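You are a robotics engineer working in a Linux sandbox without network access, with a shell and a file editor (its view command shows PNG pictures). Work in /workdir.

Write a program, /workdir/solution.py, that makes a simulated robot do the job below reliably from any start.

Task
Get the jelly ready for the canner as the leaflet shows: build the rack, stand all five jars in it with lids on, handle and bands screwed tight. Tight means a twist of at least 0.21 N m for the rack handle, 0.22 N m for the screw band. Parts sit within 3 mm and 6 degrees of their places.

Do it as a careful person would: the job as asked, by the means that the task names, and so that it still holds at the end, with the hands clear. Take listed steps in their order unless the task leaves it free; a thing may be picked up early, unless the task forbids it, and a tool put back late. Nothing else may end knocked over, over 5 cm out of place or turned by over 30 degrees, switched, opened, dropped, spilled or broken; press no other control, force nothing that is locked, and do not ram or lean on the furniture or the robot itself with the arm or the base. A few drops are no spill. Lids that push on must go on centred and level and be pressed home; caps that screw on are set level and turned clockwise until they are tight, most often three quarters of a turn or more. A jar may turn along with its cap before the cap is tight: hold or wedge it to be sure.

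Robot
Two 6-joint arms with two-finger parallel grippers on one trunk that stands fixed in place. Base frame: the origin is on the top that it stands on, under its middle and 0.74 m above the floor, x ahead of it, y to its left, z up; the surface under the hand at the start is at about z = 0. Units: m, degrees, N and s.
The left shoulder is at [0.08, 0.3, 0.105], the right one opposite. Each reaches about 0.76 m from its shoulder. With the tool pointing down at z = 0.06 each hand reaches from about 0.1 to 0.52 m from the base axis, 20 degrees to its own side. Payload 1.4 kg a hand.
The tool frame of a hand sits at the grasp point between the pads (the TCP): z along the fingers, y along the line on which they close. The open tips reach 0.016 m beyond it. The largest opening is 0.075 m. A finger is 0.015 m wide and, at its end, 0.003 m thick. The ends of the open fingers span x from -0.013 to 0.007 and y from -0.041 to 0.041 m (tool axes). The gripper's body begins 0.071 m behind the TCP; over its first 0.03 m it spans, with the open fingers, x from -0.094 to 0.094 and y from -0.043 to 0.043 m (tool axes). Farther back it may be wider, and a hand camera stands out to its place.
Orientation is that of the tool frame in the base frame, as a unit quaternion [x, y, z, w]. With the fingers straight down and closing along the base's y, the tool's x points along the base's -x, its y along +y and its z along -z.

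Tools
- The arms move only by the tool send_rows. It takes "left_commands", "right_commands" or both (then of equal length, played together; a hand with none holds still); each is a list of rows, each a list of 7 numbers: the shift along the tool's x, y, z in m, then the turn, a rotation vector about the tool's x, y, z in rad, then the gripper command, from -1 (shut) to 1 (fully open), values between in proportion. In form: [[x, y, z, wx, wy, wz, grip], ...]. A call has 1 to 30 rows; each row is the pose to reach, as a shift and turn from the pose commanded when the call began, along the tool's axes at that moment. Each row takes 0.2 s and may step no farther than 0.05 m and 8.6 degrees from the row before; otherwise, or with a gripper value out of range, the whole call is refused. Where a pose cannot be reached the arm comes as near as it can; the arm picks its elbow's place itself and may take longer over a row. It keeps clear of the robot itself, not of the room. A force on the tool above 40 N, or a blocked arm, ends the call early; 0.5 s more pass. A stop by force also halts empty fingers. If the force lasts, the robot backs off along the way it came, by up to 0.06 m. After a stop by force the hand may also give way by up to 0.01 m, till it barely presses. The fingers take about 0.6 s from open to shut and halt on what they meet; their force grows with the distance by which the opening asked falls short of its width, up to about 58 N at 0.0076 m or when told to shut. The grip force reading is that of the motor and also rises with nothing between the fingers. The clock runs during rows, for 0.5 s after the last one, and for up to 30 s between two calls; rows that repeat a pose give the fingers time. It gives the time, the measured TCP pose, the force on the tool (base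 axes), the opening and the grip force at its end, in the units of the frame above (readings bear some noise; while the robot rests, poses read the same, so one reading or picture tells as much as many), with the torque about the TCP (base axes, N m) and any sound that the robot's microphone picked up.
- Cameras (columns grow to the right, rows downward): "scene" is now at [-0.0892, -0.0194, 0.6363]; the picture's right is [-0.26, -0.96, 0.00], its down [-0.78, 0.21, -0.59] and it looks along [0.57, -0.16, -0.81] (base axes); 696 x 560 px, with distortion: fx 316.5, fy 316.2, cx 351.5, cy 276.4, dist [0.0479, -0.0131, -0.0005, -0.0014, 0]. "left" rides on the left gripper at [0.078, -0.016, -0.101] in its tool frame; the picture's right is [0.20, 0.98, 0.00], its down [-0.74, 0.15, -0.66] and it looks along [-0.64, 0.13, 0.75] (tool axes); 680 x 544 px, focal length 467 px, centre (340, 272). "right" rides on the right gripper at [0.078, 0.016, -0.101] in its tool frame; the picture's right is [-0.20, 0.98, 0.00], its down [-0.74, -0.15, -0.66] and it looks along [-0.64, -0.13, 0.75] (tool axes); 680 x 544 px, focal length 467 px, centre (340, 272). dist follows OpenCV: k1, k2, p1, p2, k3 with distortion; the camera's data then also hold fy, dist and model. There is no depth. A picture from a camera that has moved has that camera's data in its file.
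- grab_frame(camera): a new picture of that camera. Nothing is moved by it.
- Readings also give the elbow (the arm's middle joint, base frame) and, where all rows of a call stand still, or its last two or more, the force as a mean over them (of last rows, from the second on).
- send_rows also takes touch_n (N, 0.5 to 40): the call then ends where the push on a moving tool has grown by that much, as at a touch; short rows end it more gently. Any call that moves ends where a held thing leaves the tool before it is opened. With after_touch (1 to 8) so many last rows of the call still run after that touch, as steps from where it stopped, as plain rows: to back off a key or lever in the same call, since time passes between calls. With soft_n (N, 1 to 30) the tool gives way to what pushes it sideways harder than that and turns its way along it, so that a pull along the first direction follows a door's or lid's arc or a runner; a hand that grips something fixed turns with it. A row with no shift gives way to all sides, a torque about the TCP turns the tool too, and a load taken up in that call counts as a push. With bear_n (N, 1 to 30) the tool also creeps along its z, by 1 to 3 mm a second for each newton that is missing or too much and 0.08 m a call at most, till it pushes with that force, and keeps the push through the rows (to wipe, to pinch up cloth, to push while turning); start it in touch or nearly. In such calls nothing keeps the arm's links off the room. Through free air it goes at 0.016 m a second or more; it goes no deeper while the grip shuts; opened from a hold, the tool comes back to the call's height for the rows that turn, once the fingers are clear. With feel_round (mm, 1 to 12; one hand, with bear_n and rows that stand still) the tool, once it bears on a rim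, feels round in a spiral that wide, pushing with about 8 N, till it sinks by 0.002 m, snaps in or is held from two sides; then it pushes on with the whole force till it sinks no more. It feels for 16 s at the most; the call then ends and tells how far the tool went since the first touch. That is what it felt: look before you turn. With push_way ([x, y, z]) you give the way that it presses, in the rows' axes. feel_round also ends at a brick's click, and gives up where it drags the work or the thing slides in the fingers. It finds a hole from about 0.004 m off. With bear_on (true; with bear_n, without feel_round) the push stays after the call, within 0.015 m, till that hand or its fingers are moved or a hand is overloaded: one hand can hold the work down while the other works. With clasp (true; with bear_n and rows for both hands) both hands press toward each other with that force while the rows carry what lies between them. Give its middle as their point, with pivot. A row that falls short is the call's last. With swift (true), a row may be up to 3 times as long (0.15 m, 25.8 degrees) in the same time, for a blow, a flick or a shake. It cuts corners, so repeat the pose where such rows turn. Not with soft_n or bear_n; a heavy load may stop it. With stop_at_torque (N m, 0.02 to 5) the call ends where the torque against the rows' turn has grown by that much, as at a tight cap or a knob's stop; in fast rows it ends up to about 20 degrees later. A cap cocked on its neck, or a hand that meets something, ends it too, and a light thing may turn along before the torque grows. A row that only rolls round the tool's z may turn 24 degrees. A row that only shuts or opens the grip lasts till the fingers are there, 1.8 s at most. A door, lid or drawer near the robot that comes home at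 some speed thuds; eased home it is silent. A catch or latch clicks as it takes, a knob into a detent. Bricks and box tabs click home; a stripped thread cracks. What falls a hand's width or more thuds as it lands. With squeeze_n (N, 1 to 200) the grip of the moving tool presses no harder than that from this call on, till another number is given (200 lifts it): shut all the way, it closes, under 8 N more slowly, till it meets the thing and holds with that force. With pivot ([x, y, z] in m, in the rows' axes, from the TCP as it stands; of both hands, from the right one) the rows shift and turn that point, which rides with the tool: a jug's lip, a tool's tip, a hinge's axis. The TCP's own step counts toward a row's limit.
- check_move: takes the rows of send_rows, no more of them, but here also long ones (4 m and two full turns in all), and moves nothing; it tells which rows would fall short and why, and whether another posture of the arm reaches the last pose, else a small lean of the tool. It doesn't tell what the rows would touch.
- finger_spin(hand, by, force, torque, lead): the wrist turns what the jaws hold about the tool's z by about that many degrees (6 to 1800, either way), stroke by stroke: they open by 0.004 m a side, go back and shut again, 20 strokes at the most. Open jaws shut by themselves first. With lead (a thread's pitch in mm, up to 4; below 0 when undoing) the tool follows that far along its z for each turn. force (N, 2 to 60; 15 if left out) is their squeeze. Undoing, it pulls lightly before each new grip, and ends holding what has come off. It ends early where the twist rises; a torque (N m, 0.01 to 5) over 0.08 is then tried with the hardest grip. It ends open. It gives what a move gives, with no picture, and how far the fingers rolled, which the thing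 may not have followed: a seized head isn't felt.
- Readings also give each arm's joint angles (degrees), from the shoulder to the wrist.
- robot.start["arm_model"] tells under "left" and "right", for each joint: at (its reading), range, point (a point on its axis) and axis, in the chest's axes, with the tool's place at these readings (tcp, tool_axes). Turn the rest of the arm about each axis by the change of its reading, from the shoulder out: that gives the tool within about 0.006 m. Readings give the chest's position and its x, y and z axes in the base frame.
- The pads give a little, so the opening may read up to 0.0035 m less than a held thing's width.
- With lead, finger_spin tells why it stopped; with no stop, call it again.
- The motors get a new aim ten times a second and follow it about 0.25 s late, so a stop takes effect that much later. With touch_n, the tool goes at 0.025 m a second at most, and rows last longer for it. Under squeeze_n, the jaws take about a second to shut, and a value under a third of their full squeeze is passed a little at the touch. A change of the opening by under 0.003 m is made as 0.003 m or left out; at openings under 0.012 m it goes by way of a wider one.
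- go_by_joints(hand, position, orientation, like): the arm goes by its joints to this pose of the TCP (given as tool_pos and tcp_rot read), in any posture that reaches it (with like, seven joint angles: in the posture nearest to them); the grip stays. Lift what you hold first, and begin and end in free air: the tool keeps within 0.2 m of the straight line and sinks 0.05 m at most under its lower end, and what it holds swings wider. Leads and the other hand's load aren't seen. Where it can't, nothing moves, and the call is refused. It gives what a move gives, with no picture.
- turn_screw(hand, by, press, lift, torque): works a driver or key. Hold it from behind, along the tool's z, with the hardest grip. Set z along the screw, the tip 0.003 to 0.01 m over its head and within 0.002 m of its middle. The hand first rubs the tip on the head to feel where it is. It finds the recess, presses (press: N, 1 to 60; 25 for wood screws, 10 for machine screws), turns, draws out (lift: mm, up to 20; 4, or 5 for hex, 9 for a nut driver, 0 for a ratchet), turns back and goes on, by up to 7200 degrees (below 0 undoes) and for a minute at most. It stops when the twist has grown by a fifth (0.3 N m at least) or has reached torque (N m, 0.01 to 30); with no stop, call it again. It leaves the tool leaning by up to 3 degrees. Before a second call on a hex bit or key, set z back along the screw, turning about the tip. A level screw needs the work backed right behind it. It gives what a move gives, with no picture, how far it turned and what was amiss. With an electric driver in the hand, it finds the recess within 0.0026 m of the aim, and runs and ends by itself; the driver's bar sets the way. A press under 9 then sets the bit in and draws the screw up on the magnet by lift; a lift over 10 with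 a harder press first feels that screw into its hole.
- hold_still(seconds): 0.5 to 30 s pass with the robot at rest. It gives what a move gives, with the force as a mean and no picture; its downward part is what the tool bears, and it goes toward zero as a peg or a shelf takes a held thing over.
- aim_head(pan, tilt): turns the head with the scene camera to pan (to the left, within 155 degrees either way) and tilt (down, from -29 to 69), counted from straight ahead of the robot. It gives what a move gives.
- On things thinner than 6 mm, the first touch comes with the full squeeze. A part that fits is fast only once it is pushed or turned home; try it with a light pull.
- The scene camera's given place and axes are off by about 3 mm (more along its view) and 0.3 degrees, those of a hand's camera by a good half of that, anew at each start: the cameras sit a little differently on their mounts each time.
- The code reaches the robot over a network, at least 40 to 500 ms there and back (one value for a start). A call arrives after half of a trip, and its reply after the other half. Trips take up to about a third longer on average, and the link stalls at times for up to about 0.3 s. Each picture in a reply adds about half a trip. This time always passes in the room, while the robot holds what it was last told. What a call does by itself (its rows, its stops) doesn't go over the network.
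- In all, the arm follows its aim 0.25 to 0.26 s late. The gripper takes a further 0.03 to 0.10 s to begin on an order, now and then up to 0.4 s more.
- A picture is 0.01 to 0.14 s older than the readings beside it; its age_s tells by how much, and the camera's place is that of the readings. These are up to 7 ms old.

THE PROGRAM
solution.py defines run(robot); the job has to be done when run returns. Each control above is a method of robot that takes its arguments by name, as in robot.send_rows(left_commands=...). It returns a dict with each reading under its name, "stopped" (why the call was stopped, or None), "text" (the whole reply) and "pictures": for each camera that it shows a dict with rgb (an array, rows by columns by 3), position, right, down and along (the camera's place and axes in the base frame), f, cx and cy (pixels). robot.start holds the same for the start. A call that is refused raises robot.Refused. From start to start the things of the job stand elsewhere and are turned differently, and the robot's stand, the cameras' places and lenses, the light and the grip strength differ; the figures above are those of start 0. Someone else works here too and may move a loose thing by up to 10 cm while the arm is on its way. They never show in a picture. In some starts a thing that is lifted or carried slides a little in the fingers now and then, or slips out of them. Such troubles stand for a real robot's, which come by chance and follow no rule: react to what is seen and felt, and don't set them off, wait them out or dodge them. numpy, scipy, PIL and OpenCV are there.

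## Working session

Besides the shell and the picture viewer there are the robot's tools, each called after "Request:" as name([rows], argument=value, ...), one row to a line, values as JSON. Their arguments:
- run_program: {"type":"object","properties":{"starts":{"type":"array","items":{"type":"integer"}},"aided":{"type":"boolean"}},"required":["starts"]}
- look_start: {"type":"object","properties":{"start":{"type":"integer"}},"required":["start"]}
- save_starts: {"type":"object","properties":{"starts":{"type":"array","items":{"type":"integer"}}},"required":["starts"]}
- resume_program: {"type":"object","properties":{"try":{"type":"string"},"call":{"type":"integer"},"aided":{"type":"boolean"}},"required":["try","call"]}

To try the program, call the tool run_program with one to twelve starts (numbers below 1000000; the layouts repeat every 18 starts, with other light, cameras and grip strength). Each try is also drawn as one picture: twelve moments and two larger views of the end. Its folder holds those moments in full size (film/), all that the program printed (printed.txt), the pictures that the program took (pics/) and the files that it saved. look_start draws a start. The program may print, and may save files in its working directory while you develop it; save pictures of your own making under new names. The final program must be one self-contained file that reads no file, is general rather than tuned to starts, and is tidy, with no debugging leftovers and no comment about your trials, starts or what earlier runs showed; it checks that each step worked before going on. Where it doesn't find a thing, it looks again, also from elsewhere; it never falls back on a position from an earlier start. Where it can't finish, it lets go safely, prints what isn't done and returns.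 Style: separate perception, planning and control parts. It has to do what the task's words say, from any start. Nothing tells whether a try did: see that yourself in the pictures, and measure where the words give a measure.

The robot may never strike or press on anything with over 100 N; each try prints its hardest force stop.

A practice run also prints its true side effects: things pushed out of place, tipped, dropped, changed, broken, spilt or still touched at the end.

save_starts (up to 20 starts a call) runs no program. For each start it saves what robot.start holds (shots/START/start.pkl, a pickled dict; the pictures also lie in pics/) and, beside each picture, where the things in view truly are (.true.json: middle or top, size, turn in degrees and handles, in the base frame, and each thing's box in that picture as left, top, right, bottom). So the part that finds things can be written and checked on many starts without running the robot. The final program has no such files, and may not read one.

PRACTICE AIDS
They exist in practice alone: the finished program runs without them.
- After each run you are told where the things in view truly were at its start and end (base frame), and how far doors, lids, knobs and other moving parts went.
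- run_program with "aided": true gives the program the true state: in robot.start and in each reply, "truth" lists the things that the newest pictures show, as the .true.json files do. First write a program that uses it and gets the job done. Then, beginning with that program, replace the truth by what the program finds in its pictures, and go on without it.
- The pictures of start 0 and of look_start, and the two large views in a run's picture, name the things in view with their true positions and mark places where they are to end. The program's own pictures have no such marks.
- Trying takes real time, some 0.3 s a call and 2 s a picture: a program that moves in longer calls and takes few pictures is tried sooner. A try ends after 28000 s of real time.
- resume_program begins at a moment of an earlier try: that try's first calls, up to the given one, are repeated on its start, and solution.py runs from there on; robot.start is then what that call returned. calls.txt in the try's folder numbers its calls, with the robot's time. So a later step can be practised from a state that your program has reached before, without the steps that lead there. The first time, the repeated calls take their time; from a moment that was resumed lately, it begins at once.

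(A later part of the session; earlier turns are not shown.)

View /workdir/tmp/c1.png

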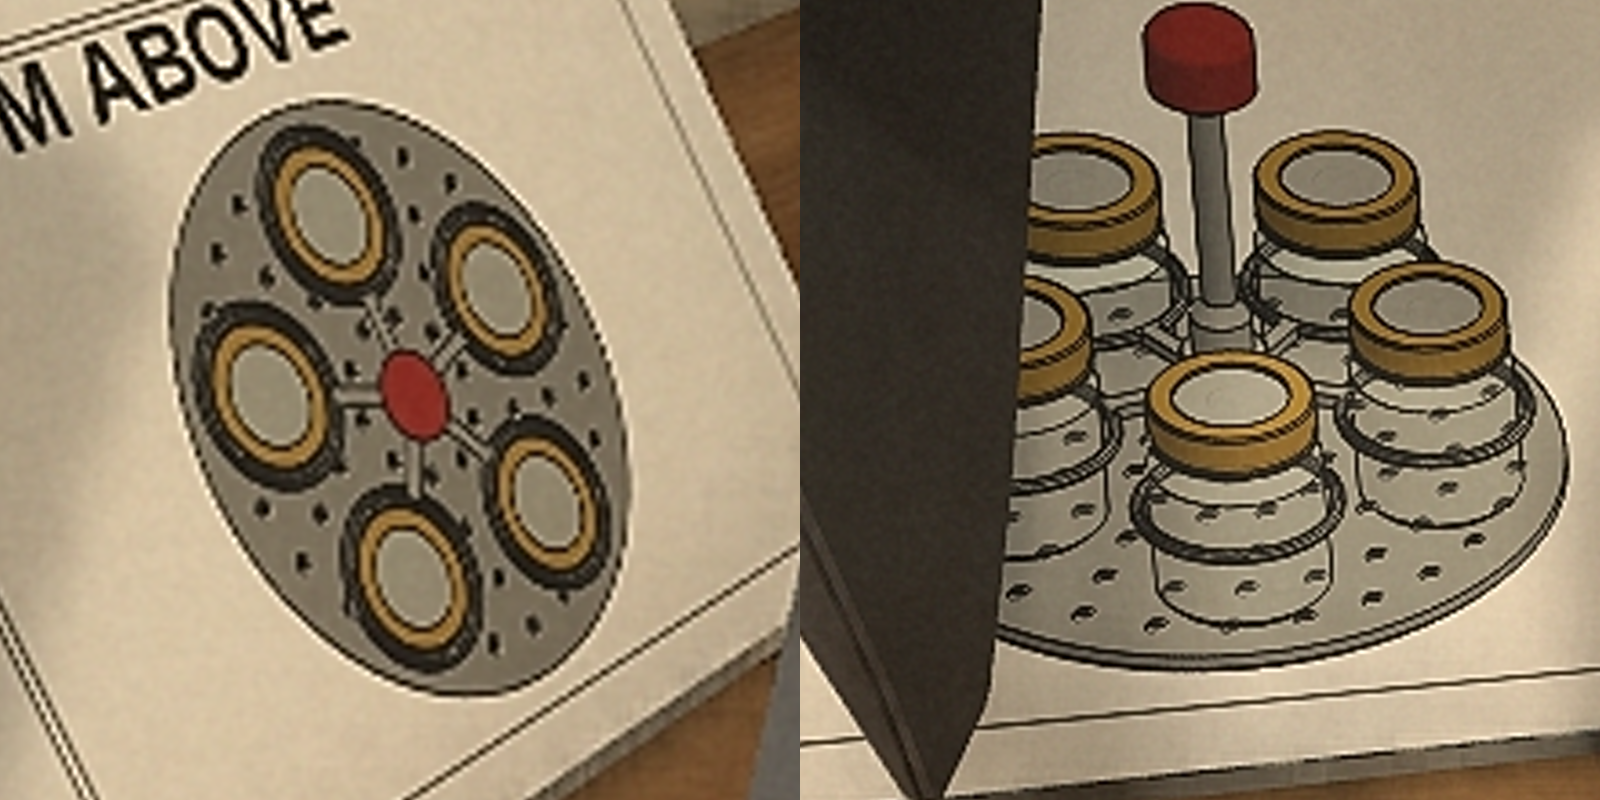

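```bash
cd /workdir/dev; ls -la . src; wc -l src/*.py *.py; cat src/00_head.py src/10_kin.py
```

```text
.:
total 104
drwxr-xr-x 3 agent agent 4096 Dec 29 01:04 .
drwxr-xr-x 8 agent agent 4096 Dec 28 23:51 ..
-rw-r--r-- 1 agent agent  811 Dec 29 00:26 a2.py
-rw-r--r-- 1 agent agent 1321 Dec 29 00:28 a3.py
-rw-r--r-- 1 agent agent 1970 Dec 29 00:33 a4.py
-rw-r--r-- 1 agent agent 3760 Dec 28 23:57 ana.py
-rw-r--r-- 1 agent agent 1741 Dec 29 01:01 cal5.py
-rw-r--r-- 1 agent agent 2421 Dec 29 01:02 cal6.py
-rw-r--r-- 1 agent agent 1807 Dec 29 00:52 common.py
-rw-r--r-- 1 agent agent  927 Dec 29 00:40 crop.py
-rw-r--r-- 1 agent agent 2104 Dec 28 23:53 e1.py
-rw-r--r-- 1 agent agent 1775 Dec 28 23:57 e2.py
-rw-r--r-- 1 agent agent 2212 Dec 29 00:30 e3.py
-rw-r--r-- 1 agent agent  722 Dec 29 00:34 e4.py
-rw-r--r-- 1 agent agent 1366 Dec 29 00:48 e5.py
-rw-r--r-- 1 agent agent 3434 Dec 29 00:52 e6.py
-rw-r--r-- 1 agent agent 3688 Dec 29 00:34 exp_base.py
-rw-r--r-- 1 agent agent 2453 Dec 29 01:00 fing.py
-rw-r--r-- 1 agent agent  961 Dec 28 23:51 fitkin.py
-rw-r--r-- 1 agent agent 4035 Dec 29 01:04 geo.py
-rw-r--r-- 1 agent agent 2868 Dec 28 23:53 kin.py
-rw-r--r-- 1 agent agent 1124 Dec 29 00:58 lib.py
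-rw-r--r-- 1 agent agent 1008 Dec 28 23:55 mont.py
-rw-r--r-- 1 agent agent  741 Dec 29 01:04 scenes.py
-rw-r--r-- 1 agent agent 1021 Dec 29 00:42 spy.py
drwxr-xr-x 2 agent agent 4096 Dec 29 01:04 src

src:
total 56
drwxr-xr-x 2 agent agent 4096 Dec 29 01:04 .
drwxr-xr-x 3 agent agent 4096 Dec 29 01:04 ..
-rw-r--r-- 1 agent agent  151 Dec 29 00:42 00_head.py
-rw-r--r-- 1 agent agent 4745 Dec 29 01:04 10_kin.py
-rw-r--r-- 1 agent agent 8619 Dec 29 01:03 20_view.py
-rw-r--r-- 1 agent agent 2091 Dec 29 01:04 21_hand.py
-rw-r--r-- 1 agent agent 8637 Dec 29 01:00 22_fit.py
-rw-r--r-- 1 agent agent 7043 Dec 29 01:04 40_arm.py
    6 src/00_head.py
  148 src/10_kin.py
  181 src/20_view.py
   45 src/21_hand.py
  168 src/22_fit.py
  146 src/40_arm.py
   16 a2.py
   22 a3.py
   39 a4.py
   74 ana.py
   32 cal5.py
   39 cal6.py
   31 common.py
   12 crop.py
   41 e1.py
   30 e2.py
   38 e3.py
   16 e4.py
   29 e5.py
   52 e6.py
   65 exp_base.py
   40 fing.py
   17 fitkin.py
   51 geo.py
   60 kin.py
   20 lib.py
   16 mont.py
   12 scenes.py
   24 spy.py
 1470 total
import cv2
import numpy as np
from scipy.optimize import least_squares
from scipy.spatial import cKDTree
from scipy.spatial.transform import Rotation

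# ---------------------------------------------------------------------------
# Geometry and the arms' kinematics
# ---------------------------------------------------------------------------

UP = np.array([0.0, 0.0, 1.0])
SIDES = ('left', 'right')
BASES = {'left': np.array([0.06, 0.3, 0.0]), 'right': np.array([0.06, -0.3, 0.0])}
TOOL_DOWN = np.diag([-1.0, 1.0, -1.0])
JOINT_AXES = np.array([[0, 0, 1], [0, 1, 0], [0, 1, 0], [0, 1, 0], [-1, 0, 0], [0, 0, -1]], float)
JOINT_POINTS = np.array([[0, 0, 0], [0.02, 0, 0.105], [0.02, 0, 0.369],
                         [0.265, 0, 0.429], [0.265, 0, 0.355], [0.265, 0, 0.355]])
FULL_OPENING = 0.075
HOME_TCP = np.array([0.221, 0, 0.1887])
JOINT_LOW = np.radians([-148, -88, -55, -178, -88, -118])
JOINT_HIGH = np.radians([148, 118, 85, -2, 88, 118])
LINK_MASSES = ((1, 1.47, (0.02, 0, 0.24)), (2, 1.0, (0.14, 0, 0.42)), (3, 0.47, (0.29, 0, 0.39)),
               (4, 0.4, (0.265, 0, 0.34)), (5, 0.75, (0.255, 0, 0.28)))


def unit(v):
    return np.asarray(v, float) / np.linalg.norm(v)


def wrap(angle):
    return (angle + np.pi) % (2 * np.pi) - np.pi


def bearing(v):
    return np.arctan2(v[1], v[0])


def heading(angle):
    return np.array([np.cos(angle), np.sin(angle), 0.0])


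def rot(vector):
    return cv2.Rodrigues(np.asarray(vector, float))[0]


def rotvec(matrix):
    return Rotation.from_matrix(matrix).as_rotvec()


def pose(turn=None, place=(0, 0, 0)):
    matrix = np.eye(4)
    if turn is not None:
        matrix[:3, :3] = turn
    matrix[:3, 3] = place
    return matrix


def inverse(frame):
    return pose(frame[:3, :3].T, -frame[:3, :3].T @ frame[:3, 3])


def apply(frame, points):
    return np.asarray(points, float) @ frame[:3, :3].T + frame[:3, 3]


def shifted(frame, shift):
    return pose(frame[:3, :3], frame[:3, 3] + shift)


def nudge(six):
    return pose(rot(six[3:6]), six[:3])


def gap(a, b):
    """Shift and turn, in base axes, that take frame a to frame b."""
    return np.r_[b[:3, 3] - a[:3, 3], rotvec(b[:3, :3] @ a[:3, :3].T)]


def blend(a, b, part):
    step = gap(a, b) * part
    return pose(rot(step[3:]) @ a[:3, :3], a[:3, 3] + step[:3])


def nearest_rotation(columns):
    u, _, v = np.linalg.svd(np.column_stack(columns))
    return u @ v


def link_frames(side, q):
    frame, frames = pose(place=BASES[side]), []
    for axis, point, angle in zip(JOINT_AXES, JOINT_POINTS, q):
        turn = rot(axis * angle)
        frame = frame @ pose(turn, point - turn @ point)
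        frames.append(frame)
    return frames


def forward(side, q):
    return link_frames(side, q)[-1] @ pose(TOOL_DOWN, HOME_TCP)


def joint_lines(frames):
    axes = np.array([f[:3, :3] @ axis for f, axis in zip(frames, JOINT_AXES)])
    points = np.array([apply(f, point) for f, point in zip(frames, JOINT_POINTS)])
    return axes, points


def jacobian(side, q):
    frames = link_frames(side, q)
    axes, points = joint_lines(frames)
    return np.vstack([np.cross(axes, apply(frames[-1], HOME_TCP) - points).T, axes.T])


def gravity_torques(q):
    frames = link_frames('left', q)
    axes, points = joint_lines(frames)
    torques = np.zeros(6)
    for link, mass, centre in LINK_MASSES:
        arm = apply(frames[link], centre) - points
        torques[:link + 1] += 9.81 * mass * (axes[:, 1] * arm[:, 0] - axes[:, 0] * arm[:, 1])[:link + 1]
    return torques


def solve_joints(side, tool):
    """The joint angles that give this tool pose, or None beyond the arm's length."""
    wrist = apply(tool, (-0.044, 0, -0.1663)) - BASES[side]
    swing = bearing(wrist)
    m = rot((0, 0, -swing)) @ tool[:3, :3] @ TOOL_DOWN
    pitch = np.arctan2(m[0, 2], m[2, 2])
    out = np.hypot(wrist[0], wrist[1]) + 0.074 * np.sin(pitch) - 0.02
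    high = wrist[2] + 0.074 * np.cos(pitch) - 0.105
    upper, fore = 0.264, np.hypot(0.245, 0.06)
    cosine = (out ** 2 + high ** 2 - upper ** 2 - fore ** 2) / (2 * upper * fore)
    if abs(cosine) > 1:
        return None
    bend = np.arccos(cosine)
    shoulder = np.arctan2(out, high) - np.arctan2(fore * np.sin(bend), upper + fore * cosine)
    elbow = bend - np.arctan2(0.245, 0.06)
    return np.array([swing, shoulder, elbow, pitch - shoulder - elbow,
                     np.arcsin(np.clip(m[1, 2], -1, 1)), -np.arctan2(m[1, 0], m[1, 1])])


def tool_pose(place, yaw, lean=0.0):
    """Fingers down with the camera looking along yaw, then tipped that way by lean."""
    return pose(rot((0, 0, yaw)) @ rot((0, -lean, 0)) @ TOOL_DOWN, place)


def camera_mount(side):
    s = 1 if side == 'right' else -1
    turn = nearest_rotation([(-0.203 * s, 0.9792, 0), (-0.7385, -0.1535 * s, -0.6567),
                             (-0.643, -0.133 * s, 0.7542)])
    return pose(turn, (0.0778, 0.0161 * s, -0.1013))
```

```bash
cd /workdir/dev; cat src/20_view.py src/21_hand.py
```

```text
# ---------------------------------------------------------------------------
# Perception: pictures and the rack plate
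# ---------------------------------------------------------------------------

PLATE_RADIUS, PLATE_TOP = 0.104, 0.006
PLATE_HOLES = np.array([radius * heading(2 * np.pi * k / count)
                        for radius, count in ((0.028, 10), (0.048, 15), (0.068, 20), (0.088, 25))
                        for k in range(count)])


class View:
    """An undistorted picture with its camera's pose and the part of it that the robot hides."""

    def __init__(self, picture, frame=None):
        self.rgb = np.ascontiguousarray(picture['rgb'])
        self.focal = picture['f']
        self.centre = np.array([picture['cx'], picture['cy']]) - 0.5
        self.matrix = np.array([[self.focal, 0, self.centre[0]], [0, self.focal, self.centre[1]], [0, 0, 1]])
        if 'dist' in picture:
            lens = self.matrix.copy()
            lens[1, 1] = picture['fy']
            self.rgb = cv2.undistort(self.rgb, lens, np.array(picture['dist'], float), None, self.matrix)
        self.told = pose(nearest_rotation([picture[k] for k in ('right', 'down', 'along')]), picture['position'])
        self.frame = self.told if frame is None else frame
        self.hidden = np.zeros(self.rgb.shape[:2], np.uint8)
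        self.tensor = None

    @property
    def eye(self):
        return self.frame[:3, 3]

    def slopes(self):
        """The colour structure tensor (xx, xy, yy) of the picture's log tones."""
        if self.tensor is None:
            tone = np.log(cv2.GaussianBlur(self.rgb.astype(np.float32), (0, 0), 0.7) + 30)
            du, dv = (cv2.Sobel(tone, cv2.CV_32F, *order) / 4 for order in ((1, 0), (0, 1)))
            self.tensor = np.dstack([(du * du).sum(2), (du * dv).sum(2), (dv * dv).sum(2)])
        return self.tensor

    def project(self, points):
        local = (np.asarray(points, float) - self.eye) @ self.frame[:3, :3]
        return local[..., :2] / np.maximum(local[..., 2:], 1e-3) * self.focal + self.centre

    def rays(self, pixels):
        flat = (np.asarray(pixels, float) - self.centre) / self.focal
        return np.concatenate([flat, np.ones(flat.shape[:-1] + (1,))], -1) @ self.frame[:3, :3].T

    def on_level(self, pixels, height):
        rays = self.rays(pixels)
        return self.eye + rays * (height - self.eye[2]) / np.minimum(rays[..., 2:], -1e-3)

    def shows(self, pixels, border=3):
        rows, columns = self.hidden.shape
        u, v = pixels[..., 0], pixels[..., 1]
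        inside = (u > border) & (v > border) & (u < columns - 1 - border) & (v < rows - 1 - border)
        return inside & (self.hidden[np.where(inside, v, 0).astype(int), np.where(inside, u, 0).astype(int)] == 0)

    def hide(self, corners, spare=3):
        """Masks the outline of a convex body."""
        ahead = corners[(corners - self.eye) @ self.frame[:3, 2] > 0.004]
        if len(ahead) > 2:
            hull = cv2.convexHull(np.clip(self.project(ahead), -9000, 9000).round().astype(np.int32))
            cv2.fillConvexPoly(self.hidden, hull, 1)
            cv2.polylines(self.hidden, [hull], True, 1, 2 * spare + 1)


def sample(image, pixels):
    grid = np.asarray(pixels, np.float32).reshape(-1, pixels.shape[-2], 2)
    values = cv2.remap(image, grid, None, cv2.INTER_LINEAR, borderMode=cv2.BORDER_REPLICATE)
    return values.reshape(pixels.shape[:-1] + image.shape[2:])


def dark_spots(view):
    """Centres of small dark grey ellipses, in pixels."""
    grey = cv2.GaussianBlur(view.rgb.astype(np.float32).mean(2), (0, 0), 0.8)
    ground = cv2.morphologyEx(grey, cv2.MORPH_CLOSE, cv2.getStructuringElement(cv2.MORPH_ELLIPSE, (31, 31)))
    count, labels, boxes, centres = cv2.connectedComponentsWithStats((grey < 0.8 * ground).astype(np.uint8))
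    spots = []
    for label in range(1, count):
        left, top, wide, high, area = boxes[label]
        if not 14 < area < 700:
            continue
        patch = labels[top:top + high, left:left + wide] == label
        thin, long = np.linalg.eigvalsh(np.cov(np.nonzero(patch)))
        colour = view.rgb[top:top + high, left:left + wide][patch].mean(0)
        if long < 8 * thin and area > 3.8 * np.pi * np.sqrt(thin * long) and np.ptp(colour) < 0.3 * colour.max():
            spots.append(centres[label])
    spots = np.reshape(spots, (-1, 2))
    return spots[view.shows(spots, 8)]


def grow_hole_match(seen, placed, seed):
    """Extends a match of two holes to all seen ones. Returns which fit, and their holes."""
    holes = cKDTree(PLATE_HOLES[:, :2])
    for reach in (0.04, 0.06, 0.09, 0.3, 0.3):
        miss, index = holes.query(placed)
        use = (miss < 0.004) & (np.linalg.norm(seen - seen[seed], axis=1) < reach)
        if use.sum() < 6:
            return np.zeros(len(seen), bool), index
        if reach < 0.05:
            spread = np.c_[seen, np.ones(len(seen))]
            placed = spread @ np.linalg.lstsq(spread[use], PLATE_HOLES[index[use], :2], rcond=None)[0]
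        elif (mapping := cv2.findHomography(seen[use], PLATE_HOLES[index[use], :2])[0]) is not None:
            placed = cv2.perspectiveTransform(seen[None], mapping)[0]
    miss, index = holes.query(placed)
    return miss < 0.0008, index


def match_holes(seen):
    """Pairs spots, given on the plate's level, with the hole pattern."""
    near, holes = cKDTree(seen), cKDTree(PLATE_HOLES[:, :2])
    spots, pattern = seen @ (1, 1j), PLATE_HOLES[:, :2] @ (1, 1j)
    one_fifth = np.flatnonzero((np.angle(pattern) + 0.01) % (2 * np.pi) < 0.4 * np.pi)
    best = np.zeros(len(seen), bool), None
    for a in np.argsort(near.query(seen, 7)[0].sum(1))[:4]:
        b = near.query(seen[a], 2)[1][1]
        for i in one_fifth:
            for j in holes.query(PLATE_HOLES[i, :2], 7)[1][1:]:
                scale = (pattern[j] - pattern[i]) / (spots[b] - spots[a])
                if 0.75 < abs(scale) < 1.3:
                    placed = (spots - spots[a]) * scale + pattern[i]
                    match = grow_hole_match(seen, np.c_[placed.real, placed.imag], a)
                    best = max(best, match, key=lambda m: m[0].sum())
        if best[0].sum() > 0.8 * len(seen):
            break
    return best


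def sight_plate(view, middle):
    """The plate's pose in the camera's frame and the number of holes seen, or None."""
    spots = dark_spots(view)
    seen = view.on_level(spots, PLATE_TOP)[:, :2]
    near = np.linalg.norm(seen - middle[:2], axis=1) < 0.15
    if near.sum() < 16:
        return None
    fits, index = match_holes(seen[near])
    if fits.sum() < max(16, 0.55 * near.sum()):
        return None
    holes, spots = PLATE_HOLES[index[fits]], spots[near][fits]
    _, turn, place = cv2.solvePnP(holes, spots, view.matrix, None, flags=cv2.SOLVEPNP_IPPE)
    turn, place = cv2.solvePnPRefineLM(holes, spots, view.matrix, None, turn, place)
    return pose(rot(turn.ravel()), place.ravel()), int(fits.sum())


def plate_pose(values):
    return pose(rot((0, 0, values[2])), (values[0], values[1], PLATE_TOP))


def plate_error(plate, seen):
    """How far a sighting is off the plate's pose; the hole pattern repeats every fifth of a turn."""
    turn = np.round(bearing((inverse(plate) @ seen)[:3, 0]) / (0.4 * np.pi)) * 0.4 * np.pi
    return gap(plate @ pose(rot((0, 0, turn))), seen)


def calibrate(sightings, mounts):
    """Fits both arms' models and the plate's pose to sightings of the plate.

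    Returns the models, the plate's pose and each sighting's remaining error in m."""
    size = len(ArmModel.SPREAD)
    torques = [gravity_torques(s['read']) for s in sightings]

    def seen_plate(models, s, torque):
        model = models[s['side']]
        return forward(s['side'], model.true_joints(s['read'], s['ways'], torque)) @ model.mount @ s['plate']

    def unpack(x):
        return {side: ArmModel(side, mounts[side], x[k * size:(k + 1) * size]) for k, side in enumerate(SIDES)}, plate_pose(x[-3:])

    def errors(x):
        models, plate = unpack(x)
        return np.array([plate_error(plate, seen_plate(models, s, t)) for s, t in zip(sightings, torques)])

    def residuals(x):
        return np.r_[(errors(x) / np.repeat([0.0004, 0.002], 3)).ravel(), x[:-3] / np.tile(ArmModel.SPREAD, 2)]

    first = seen_plate({side: ArmModel(side, mounts[side]) for side in SIDES}, sightings[0], torques[0])
    start = np.r_[np.zeros(2 * size), first[:2, 3], bearing(first[:3, 0])]
    x = least_squares(residuals, start, x_scale=np.r_[np.tile(ArmModel.SPREAD, 2), 0.01, 0.01, 0.04], max_nfev=8).x
    return *unpack(x), np.linalg.norm(errors(x)[:, :3], axis=1)


# The hand's build in tool axes, in mm. A finger's y counts outward from its pad.
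FINGER_EDGE = np.array([(9.8, 30.7, -50.7), (6, 7.4, -12.1), (5.8, 2.6, 15.8), (5.3, 0, 15.4),
                        (-5.4, 0.1, 15.4), (-17.9, 0.1, 1.5), (-49.2, 2.2, -33.2)]) / 1000
FINGER_LEVELS = np.array([(16, -5.5, 5.8, 2.6), (1.5, -18, 6, 5.2), (-12, -30, 6.5, 7.8), (-33, -50, 8.5, 21),
                          (-51, -88, 10, 32), (-70, -92, 10, 33)]) / 1000    # z, least x, most x, thickness
PALM = np.array([(x, y, z) for x in (-94, 8) for y in (-43, 43) for z in (-62, -100)]) / 1000


def finger_slices(width):
    """For each finger, its cross sections from tip to root as four corners each."""
    return np.array([[[(x, sign * (width / 2 + y), z) for x, y in ((low, 0), (high, 0), (high, thick), (low, thick))]
                      for z, low, high, thick in FINGER_LEVELS] for sign in (-1, 1)])


def hide_hand(view, tool, width):
    for finger in finger_slices(width):
        for piece in zip(finger, finger[1:]):
            view.hide(apply(tool, np.vstack(piece)))
    view.hide(apply(tool, PALM * (1, 1.8, 1)))


class OpenFingers:
    """The outline of the open fingers as their own camera sees it."""

    middle = np.zeros(3)

    @staticmethod
    def outline(eye):
        pieces = []
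        for sign in (-1, 1):
            corners = (FINGER_EDGE + (0, FULL_OPENING / 2, 0)) * (1, sign, 1)
            pieces += [along_line(a, b, count) for a, b, count in zip(corners, corners[1:], (12, 14, 3, 6, 10, 12))]
        return tuple(map(np.vstack, zip(*pieces)))


def find_mount(side, pictures):
    """Where a hand's camera truly sits, from the open fingers in pictures with differing backgrounds."""
    mount = camera_mount(side)
    view = View(pictures[0], mount)
    view.tensor = np.median([View(picture).slopes() for picture in pictures], 0)
    guesses = [pose(place=mount[:3, 2] * depth) for depth in (-0.004, 0, 0.004)]
    fingers, fit = fit_outline(view, OpenFingers, guesses, np.full(6, 0.003), 0.005)
    return inverse(fingers) @ mount if fit > 0.55 else None
```

```bash
cd /workdir/dev; cat src/22_fit.py src/40_arm.py spy.py common.py e6.py
```

```text
# ---------------------------------------------------------------------------
# Perception: fitting a part's outline to a picture
# ---------------------------------------------------------------------------

EDGE_LEVEL = 0.12    # change of tone over two pixels that counts as half an edge


def ring(count):
    """Outward directions and tangents round a level circle."""
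    angles = (np.arange(count) + 0.5) * 2 * np.pi / count
    out = np.c_[np.cos(angles), np.sin(angles), np.zeros(count)]
    return out, np.cross(UP, out)


def along_line(a, b, count):
    a, b = np.asarray(a, float), np.asarray(b, float)
    return a + (np.arange(count)[:, None] + 0.5) / count * (b - a), np.tile(unit(b - a), (count, 1))


class Turned:
    """A part that is round about its z, with its origin in its foot. Sizes are (radius, height) in mm."""

    def __init__(self, solid, rims, walls=()):
        self.rims = np.reshape(rims, (-1, 2)) / 1000
        self.walls = np.reshape(walls, (-1, 2, 2)) / 1000
        self.middle = np.mean(solid, 0) * (0, 0.001) @ [[0, 0, 0], UP]
        section = np.zeros((520, 160), np.uint8)
        both_halves = [(20 + 4 * (r if r > 0 else -5), 20 + 4 * z) for r, z in solid]
        cv2.fillPoly(section, [np.round(both_halves).astype(np.int32)], 1)
        self.section = cv2.erode(section, np.ones((3, 3), np.uint8))

    def blocks(self, points, eye):
        """Whether the part itself stands between these points and the eye."""
        way = (eye - points) / np.linalg.norm(eye - points, axis=1, keepdims=True)
        probes = points[:, None] + way[:, None] * np.geomspace(0.0008, 0.12, 60)[:, None]
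        column = np.minimum(20.5 + 4000 * np.hypot(probes[..., 0], probes[..., 1]), 159).astype(int)
        row = np.clip(20.5 + 4000 * probes[..., 2], 0, 519).astype(int)
        return self.section[row, column].any(1)

    def edges(self, eye):
        pieces = []
        for radius, height in self.rims:
            out, tangent = ring(int(14 + 1500 * radius))
            pieces.append((out * radius + height * UP, tangent))
        for (r0, z0), (r1, z1) in self.walls:
            cosine = (r0 + (r1 - r0) / (z1 - z0) * (eye[2] - z0)) / max(np.hypot(eye[0], eye[1]), 1e-6)
            for turn in (-1, 1) if abs(cosine) < 1 else ():
                out = heading(bearing(eye) + turn * np.arccos(cosine))
                pieces.append(along_line(out * r0 + z0 * UP, out * r1 + z1 * UP, int(2 + 400 * abs(z1 - z0))))
        return pieces

    def outline(self, eye):
        """Points on the edges that show from the eye, and the edges' directions there."""
        points, tangents = map(np.vstack, zip(*self.edges(eye)))
        shown = ~self.blocks(points, eye)
        return points[shown], tangents[shown]


class Wheel(Turned):
    """A hub with wire rings round it."""

    def __init__(self, hub, ring_middles, ring_radius, wire_radius):
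        super().__init__(*hub)
        self.ring_middles, self.ring_radius, self.wire_radius = ring_middles, ring_radius, wire_radius

    def edges(self, eye):
        pieces = super().edges(eye)
        out, tangent = ring(24)
        for middle in self.ring_middles:
            wire = middle + out * self.ring_radius
            across = np.cross(tangent, eye - wire)
            across *= self.wire_radius / np.linalg.norm(across, axis=1, keepdims=True)
            pieces += [(wire + across, tangent), (wire - across, tangent)]
        return pieces


def trace(view, shape, frame):
    """The outline of a shape where the picture shows it: base-frame points, pixels and pixel normals."""
    points, tangents = shape.outline(apply(inverse(frame), view.eye))
    points, tangents = apply(frame, points), tangents @ frame[:3, :3].T
    pixels = view.project(points)
    way = view.project(points + 1e-4 * tangents) - pixels
    normals = way[:, ::-1] * (1, -1) / np.maximum(np.linalg.norm(way, axis=1, keepdims=True), 1e-9)
    shown = view.shows(pixels)
    return points[shown], pixels[shown], normals[shown]


def edge_strength(view, pixels, normals):
    """How plainly an edge runs through each pixel across its normal, from 0 to 1."""
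    xx, xy, yy = np.moveaxis(sample(view.slopes(), pixels), -1, 0)
    across = np.abs(xx * normals[..., 0] ** 2 + 2 * xy * normals[..., 0] * normals[..., 1] + yy * normals[..., 1] ** 2)
    plain = np.maximum(np.sqrt(across) - np.sqrt(np.abs(xx + yy - across)), 0)
    return plain / (plain + EDGE_LEVEL)


def nearest_edges(view, pixels, normals, reach):
    """For each pixel, the distance along its normal to the likeliest edge, and that edge's strength."""
    steps = np.arange(-np.ceil(2 * reach) - 1, np.ceil(2 * reach) + 2) / 2
    line = pixels[:, None] + normals[:, None] * steps[:, None]
    sideways = normals[:, None, ::-1] * (1.3, -1.3)
    strength = sum(edge_strength(view, line + k * sideways, normals[:, None]) for k in (-1, 0, 1)) / 3
    before, peak, after = strength[:, :-2], strength[:, 1:-1], strength[:, 2:]
    merit = np.where((peak > before) & (peak >= after), peak, 0) * np.exp(-(steps[1:-1] / reach) ** 2)
    best = np.arange(len(pixels)), merit.argmax(1)
    bend = np.minimum(before[best] - 2 * peak[best] + after[best], -1e-6)
    distance = steps[1:-1][best[1]] + np.clip(0.25 * (before[best] - after[best]) / bend, -0.25, 0.25)
    return distance, np.where(merit[best] > 0, peak[best], 0)


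def best_shifts(view, pixels, normals, reach, count):
    """The shifts of an outline in the picture, within reach, that lay it on most edges."""
    steps = np.arange(-reach, reach + 1, 1.5)
    shifts = np.stack(np.meshgrid(steps, steps), -1).reshape(-1, 2)
    thin = slice(None, None, len(pixels) // 120 + 1)
    score = edge_strength(view, shifts[:, None] + pixels[thin], normals[thin]).mean(1).reshape(len(steps), -1)
    score = cv2.GaussianBlur(score.astype(np.float32), (0, 0), 0.8)
    peaks = np.flatnonzero(score == cv2.dilate(score, np.ones((5, 5), np.uint8)))
    return shifts[peaks[np.argsort(-score.ravel()[peaks])[:count]]]


def settle_outline(view, shape, frame, guess, spread, axes, reaches):
    """Draws the outline onto the nearest edges, held near the guess by the spread of each motion."""
    to_base = np.kron(np.eye(2), axes)
    for reach in reaches:
        points, pixels, normals = trace(view, shape, frame)
        if len(points) < 12:
            break
        distance, strength = nearest_edges(view, pixels, normals, reach)
        pivot, held = apply(frame, shape.middle), apply(guess, shape.middle)
        slope = np.stack([np.sum((view.project(points + 1e-5 * a) - pixels) * normals, 1) for a in np.eye(3)], 1) * 1e5
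        rates = np.c_[slope, np.cross(points - pivot, slope)] @ to_base * spread
        strayed = np.r_[pivot - held, gap(guess, frame)[3:]] @ to_base / spread
        step = np.zeros(6)
        for _ in range(5):
            weight = 0.3 * strength / (1 + ((distance - rates @ step) / (0.3 * reach)) ** 2) ** 2
            step = np.linalg.solve((rates.T * weight) @ rates + np.eye(6), (rates.T * weight) @ distance - strayed)
        step = to_base @ (step * spread)
        frame = pose(rot(step[3:]), pivot + step[:3]) @ shifted(frame, -pivot)
    return frame


def support(view, shape, frame):
    """How well the picture bears out this pose, from 0 to 1, and how many outline points show."""
    _, pixels, normals = trace(view, shape, frame)
    if len(pixels) < 12:
        return 0.0, len(pixels)
    distance, strength = nearest_edges(view, pixels, normals, 2)
    return float(np.mean(np.minimum(strength / 0.4, 1) * np.exp(-(distance / 1.2) ** 2))), len(pixels)


def fit_outline(view, shape, guesses, spread, search, axes=np.eye(3)):
    """The pose, within `search` m of one of the guesses, that fits the picture best, and its support."""
    best = guesses[0], 0.0
    for guess in guesses:
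        points, pixels, normals = trace(view, shape, guess)
        if len(points) < 12:
            continue
        middle = apply(guess, shape.middle)
        scale = view.focal / ((middle - view.eye) @ view.frame[:3, 2])
        wide = axes * np.asarray(spread[:3]) ** 2 @ axes.T
        rates = np.stack([view.project(middle + 1e-4 * a) - view.project(middle) for a in np.eye(3)], 1) * 1e4
        for shift in best_shifts(view, pixels, normals, min(search * scale, 70), 3):
            start = shifted(guess, wide @ rates.T @ np.linalg.solve(rates @ wide @ rates.T, shift))
            frame = settle_outline(view, shape, start, guess, np.asarray(spread), axes, (5, 4, 3, 2.5, 2, 2))
            best = max(best, (frame, support(view, shape, frame)[0]), key=lambda found: found[1])
    return best


# ---------------------------------------------------------------------------
# Control: one arm
# ---------------------------------------------------------------------------

FRICTION = np.radians([0.3, 0.75, 0.5, 0.45, 0.52, 0.48])    # how far a moving joint trails its aim
FLEX = np.radians([0, 0.03, 0.02, 0.45, 0.4, 0])              # bend beyond the motor, per N m
BACKLASH = np.radians([0.18, 0.06, 0.04, 0.03, 0.1, 0.04])
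STIFFNESS = np.array([80, 80, 80, 40, 10, 10.0])             # N m a radian


class ArmModel:
    """What lies between an arm's readings and where its hand and camera truly are."""

    SPREAD = np.r_[np.full(6, 0.04), np.full(3, 0.0004), np.full(3, 0.003), (0.6, 1.5, 0.3, 0.6)]

    def __init__(self, side, mount, values=None):
        self.side = side
        self.values = np.zeros(len(self.SPREAD)) if values is None else values
        self.offset = self.values[:6]
        self.mount = mount @ nudge(self.values[6:12])
        self.flex = FLEX * (1 + np.r_[0, self.values[12:16], 0])

    def true_joints(self, read, ways, torques=None):
        torques = gravity_torques(read) if torques is None else torques
        return read + self.offset + self.flex * torques - BACKLASH * ways

    def read_joints(self, true, ways=0):
        read = true - self.offset
        return read - self.flex * gravity_torques(read) + BACKLASH * ways

    def joints(self, tool, margin=0.02):
        """Joints for a true tool pose if the arm can get there, else None."""
        q = solve_joints(self.side, tool)
        if q is None:
            return None
        read = q - self.offset
        return q if np.all((read > JOINT_LOW + margin) & (read < JOINT_HIGH - margin)) else None


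class Arm:
    """Moves one arm in true coordinates, leading each soft joint by what it trails."""

    def __init__(self, robot, side):
        self.robot, self.side = robot, side
        self.model = ArmModel(side, camera_mount(side))
        self.grip = 1.0
        self.load = 0.0
        self.ways = np.zeros(6)
        self.bias = np.zeros(6)
        self.friction = FRICTION.copy()
        self.read = None
        self.take_reading(robot.start)
        self.aim = self.read.copy()

    def take_reading(self, reply):
        side = self.side
        angles = np.array(reply[side + '_joint angles'], float)[[0, 1, 3, 4, 5, 6]] - (0, 0, 90, 90, 90, 0)
        q = np.radians(angles) * ((-1, 1, 1, 1, -1, -1) if side == 'left' else 1)
        told = pose(Rotation.from_quat(reply[side + '_tcp_rot']).as_matrix(), reply[side + '_tool_pos'])
        weights = np.array([10, 10, 10, 1, 1, 1.0])
        system = np.vstack([jacobian(side, q) * weights[:, None], np.eye(6)])
        self.read = q + np.linalg.lstsq(system, np.r_[gap(forward(side, q), told) * weights, np.zeros(6)],
                                        rcond=None)[0]
        self.width = reply[side + '_gripper_width']
        self.force = np.array(reply.get(side + '_mean force', reply[side + '_wrist_force']))
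        self.torque = np.array(reply[side + '_torque'])
        self.stopped = reply.get('stopped')

    @property
    def q(self):
        return self.model.true_joints(self.read, self.ways)

    @property
    def tool(self):
        return forward(self.side, self.q)

    def send(self, aims, **options):
        """Plays a list of joint aims. Returns False if the robot ended it early."""
        tools = [forward(self.side, self.aim)]
        for aim in aims:
            start, end = tools[-1], forward(self.side, np.clip(aim, JOINT_LOW, JOINT_HIGH))
            step = gap(start, end)
            parts = int(max(np.linalg.norm(step[:3]) / 0.049, np.linalg.norm(step[3:]) / 0.147)) + 1
            tools += [blend(start, end, (k + 1) / parts) for k in range(parts)]
        for first in range(0, len(tools) - 1, 30):
            origin = inverse(tools[first])
            steps = [origin @ tool for tool in tools[first + 1:first + 31]]
            rows = [[*map(float, s[:3, 3]), *map(float, rotvec(s[:3, :3])), self.grip] for s in steps]
            self.take_reading(self.robot.send_rows(**{self.side + '_commands': rows}, **options))
            if self.stopped:
                self.reset_aim()
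                return False
        self.aim = np.clip(aims[-1], JOINT_LOW, JOINT_HIGH)
        return True

    def reset_aim(self):
        """Makes the present pose the commanded one, which a stopped call leaves unknown."""
        stopped, self.aim = self.stopped, np.clip(self.read + self.bias, JOINT_LOW, JOINT_HIGH)
        tool = forward(self.side, self.aim)
        self.take_reading(self.robot.go_by_joints(
            hand=self.side, position=[*map(float, tool[:3, 3])],
            orientation=[*map(float, Rotation.from_matrix(tool[:3, :3]).as_quat())]))
        self.stopped = stopped

    def follow(self, path, push=None, **options):
        """Runs through true joint positions, one a row, pressing with the force `push`."""
        last, ways, aims = self.q, self.ways.copy(), []
        travel = np.zeros(6)
        for q in path:
            moving = np.abs(q - last) > 0.002
            travel = np.where(moving & (np.sign(q - last) != ways), 0, travel) + np.abs(q - last) * moving
            ways = np.where(moving, np.sign(q - last), ways)
            last = np.where(moving, q, last)
            aims.append(self.model.read_joints(q, ways) + self.sag(q, push) + self.friction * ways * (travel > 0))
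        done = self.send(aims, **options)
        self.ways = ways
        if done and push is None:
            surplus = (self.aim - self.read - self.sag(last) - self.friction * ways) * (travel > 0.03)
            self.bias += 0.25 * np.clip(surplus, -0.006, 0.006)
            self.friction += 0.1 * np.clip(surplus, -0.006, 0.006) * ways
        return done

    def sag(self, q, push=None):
        """How far the aim has to lie beyond q to bear the load and to press."""
        force = self.load * UP + (0 if push is None else push)
        return self.bias + jacobian(self.side, q)[:3].T @ force / STIFFNESS

    def move(self, tool, straight=True, step=0.03, **options):
        """Goes to a true tool pose, along a line or by the joints, easing into it."""
        start, q0, q1 = self.tool, self.q, solve_joints(self.side, tool)
        way = gap(start, tool)
        rows = int(1.4 * max(np.linalg.norm(way[:3]) / step, np.linalg.norm(way[3:]) / 0.14)) + 2
        parts = np.sin(np.linspace(0, np.pi / 2, rows + 1)[1:] * 0.9) / np.sin(0.45 * np.pi)
        path = [solve_joints(self.side, blend(start, tool, t)) if straight else None for t in parts]
        return self.follow([q0 + (q1 - q0) * t if q is None else q for q, t in zip(path, parts)], **options)

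    def set_grip(self, width, **options):
        self.grip = float(np.clip(2 * width / FULL_OPENING - 1, -1, 1))
        return self.send([self.aim], **options)

    def look(self):
        picture = self.robot.grab_frame(camera=self.side)['pictures'][self.side]
        view = View(picture, self.tool @ self.model.mount)
        return view



# ---- development only ----
import pickle, time
class Spy:
    def __init__(s, robot):
        s._r = robot; s.start = robot.start; s.Refused = robot.Refused; s.log = []; s.tag = None; s.npic = 0; s.extra = None; s.truth = robot.start.get('truth'); s.ncall = 0
    def __getattr__(s, name):
        f = getattr(s._r, name)
        def g(**kw):
            r = f(**kw); s.ncall += 1
            e = {k: v for k, v in r.items() if k != 'pictures'}
            if r.get('truth') is not None: s.truth = r['truth']
            if r.get('pictures'):
                s.npic += 1; e['npic'] = s.npic
                e['pic'] = {c: {k: v for k, v in p.items() if k != 'rgb'} for c, p in r['pictures'].items()}
            e.update(name=name, kw=kw, tag=s.tag, ncall=s.ncall)
            if s.extra: e.update(s.extra())
            s.log.append(e)
            return r
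        return g
    def note(s, **kw):
        s.log[-1].setdefault('notes', []).append(kw)
    def save(s):
        pickle.dump(s.log, open('log.pkl', 'wb'))
def truth_of(R, name):
    return [t for t in R.truth if name in t['name']]
def raise_arms(arms):
    for s in SIDES:
        a = arms[s]; a.move(forward(s, np.radians([0, 10, -15, -15, 0, 0])), straight=False)
def swing(a, deg):
    a.move(forward(a.side, np.radians([deg, 10, -15, -15, 0, 0])), straight=False, step=.045)
def calib_poses(side, mid):
    b = bearing(mid - BASES[side]); D = np.linalg.norm((mid - BASES[side])[:2])
    out = []
    for turn, back, z, lean in ((0, .14, .17, 10), (-55, .08, .16, 12), (-30, .04, .15, 25), (0, .18, .21, 25), (30, .04, .15, 25), (55, .08, .16, 12), (0, .08, .14, 5)):
        yaw = b + np.radians(turn) * min(1, .3 / D) ** 1.5
        for extra in np.arange(0, .3, .01):
            p = mid * (1, 1, 0) - heading(yaw) * (back + extra) + z * UP
            T = pose(rot(np.radians(lean + extra * 40) * heading(b - np.pi / 2))) @ tool_pose((0, 0, 0), yaw); T[:3, 3] = p
            if ArmModel(side).joints(T, .05) is not None: out.append(T); break
    return out
def do_calibration(R, arms, mid, order=SIDES):
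    S = []
    for s in order:
        a = arms[s]; other = arms[SIDES[s == 'left']]
        swing(other, 40 if other.side == 'left' else -40)
        for T in calib_poses(s, mid):
            R.tag = 'cal'; a.move(T, straight=False); v = a.look(); r = sight_plate(v, mid)
            if r: S.append(dict(side=s, read=solve_joints(s, v.told @ inverse(camera_mount(s))), ways=a.ways.copy(), plate=r[0], n=r[1]))
        swing(a, np.degrees(a.q[0]))
    t = time.time(); models, plate, err = calibrate(S)
    for s in SIDES: arms[s].model = models[s]
    R.note(S=S, plate=plate, values={s: models[s].values for s in SIDES})
    print('cal', [x['n'] for x in S], (err * 1e3).round(1), plate[:2, 3].round(4), round(time.time() - t, 1))
    return plate
def run(robot):
    R = Spy(robot)
    try:
        arms = {s: Arm(R, s) for s in SIDES}
        R.extra = lambda: dict(state={s: dict(tool=a.tool, cam=a.tool @ a.model.mount, aim=a.aim.copy(), read=a.read.copy(), width=a.width) for s, a in arms.items()})
        truth = list(R.truth); mid = np.array(truth_of(R, 'plate')[0]['centre'])
        raise_arms(arms)
        plate = do_calibration(R, arms, mid, ('right', 'left'))
        L, Rt = arms['left'], arms['right']
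        # part close-ups by the left arm (layout 15)
        def views(a, p, tag, specs):
            b = bearing(np.array(p) - BASES[a.side])
            for turn, lean, back, up in specs:
                yaw = b + np.radians(turn)
                T = pose(rot(np.radians(lean) * heading(b - np.pi / 2))) @ tool_pose((0, 0, 0), yaw); T[:3, 3] = np.array(p) - heading(yaw) * back + up * UP
                if a.model.joints(T) is None: print('no', tag, turn, lean); continue
                R.tag = tag; a.move(T); a.look()
            a.move(shifted(a.tool, [0, 0, .0]))
        views(L, [.322, .055, .053], 'stud', ((0, 0, 0, .035), (50, 5, .02, .025), (-50, 5, .02, .025), (0, 30, .03, .02)))
        views(L, [.496, .069, .026], 'spacer', ((0, 20, .03, .07), (0, 20, .01, .02), (0, 35, .02, .02), (-30, 20, .02, .04), (0, 20, .03, .08)))
        views(L, [.474, .279, .07], 'jar', ((0, 15, .03, .06), (0, 5, .0, .025), (0, 30, .02, .02), (40, 12, .01, .03), (-40, 12, .01, .03), (0, 12, .03, .05)))
        views(L, [.324, .278, .02], 'lid', ((0, 0, 0, .09), (0, 0, 0, .03), (0, 0, -.02, .05), (0, 30, .02, .025), (50, 0, 0, .05), (0, 0, 0, .1)))
        swing(L, 0)
        # own fingers at several openings, against the table
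        R.tag = 'fingers'
        for a in (L, Rt):
            a.move(tool_pose([.23, .08 if a is L else -.08, .1], np.pi * (-.75 if a is L else .75), 0), straight=False)
            for w in (.075, .05, .03, .012, 0):
                a.set_grip(w); a.look()
            a.set_grip(.075)
            swing(a, 0)
        views(Rt, [.406, -.225, .022], 'divider', ((0, 0, 0, .1), (0, 0, 0, .04), (40, 0, 0, .06), (0, 30, .03, .05), (-30, 0, .02, .1)))
        swing(Rt, 10)
        views(Rt, [.486, -.337, .12], 'handle', ((0, 20, .02, .04), (0, 25, .06, -.01), (0, 30, .08, -.04), (0, 15, .06, .02)))
        swing(Rt, 0)
        # stiffness: press on the table with shut fingers
        a = Rt; a.set_grip(0); R.tag = 'press'
        T = tool_pose([.25, -.09, .04], .8); a.move(shifted(T, [0, 0, .08]), straight=False); a.move(T)
        for z in np.arange(.024, .008, -.002):
            a.follow([solve_joints('right', shifted(T, [0, 0, z - .04]))], push=np.zeros(3)); a.take_reading(R.hold_still(seconds=.5))
        q = a.q
        for F in ((0, 0, -4), (0, 0, -8), (0, 0, -16), (0, 0, -24), (5, 0, -24), (-5, 0, -24), (0, 5, -24), (0, -5, -24), (0, 0, -12), (0, 0, 0)):
            a.follow([q, q], push=np.array(F, float)); a.take_reading(R.hold_still(seconds=.5)); R.note(F=F)
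        a.move(shifted(T, [0, 0, .08])); a.set_grip(.075)
        # left gripper seen by the right camera against the table
        Rt.move(tool_pose([.26, -.1, .2], 1.35, np.radians(22)), straight=False)
        R.tag = 'carve'
        for yaw in (50, 20, -10, -40, -70, -100, -130, -150):
            L.move(tool_pose([.27, .08, .085], np.radians(yaw)), straight=False); Rt.look()
        swing(L, 0); swing(Rt, 0)
    finally:
        R.save()
```

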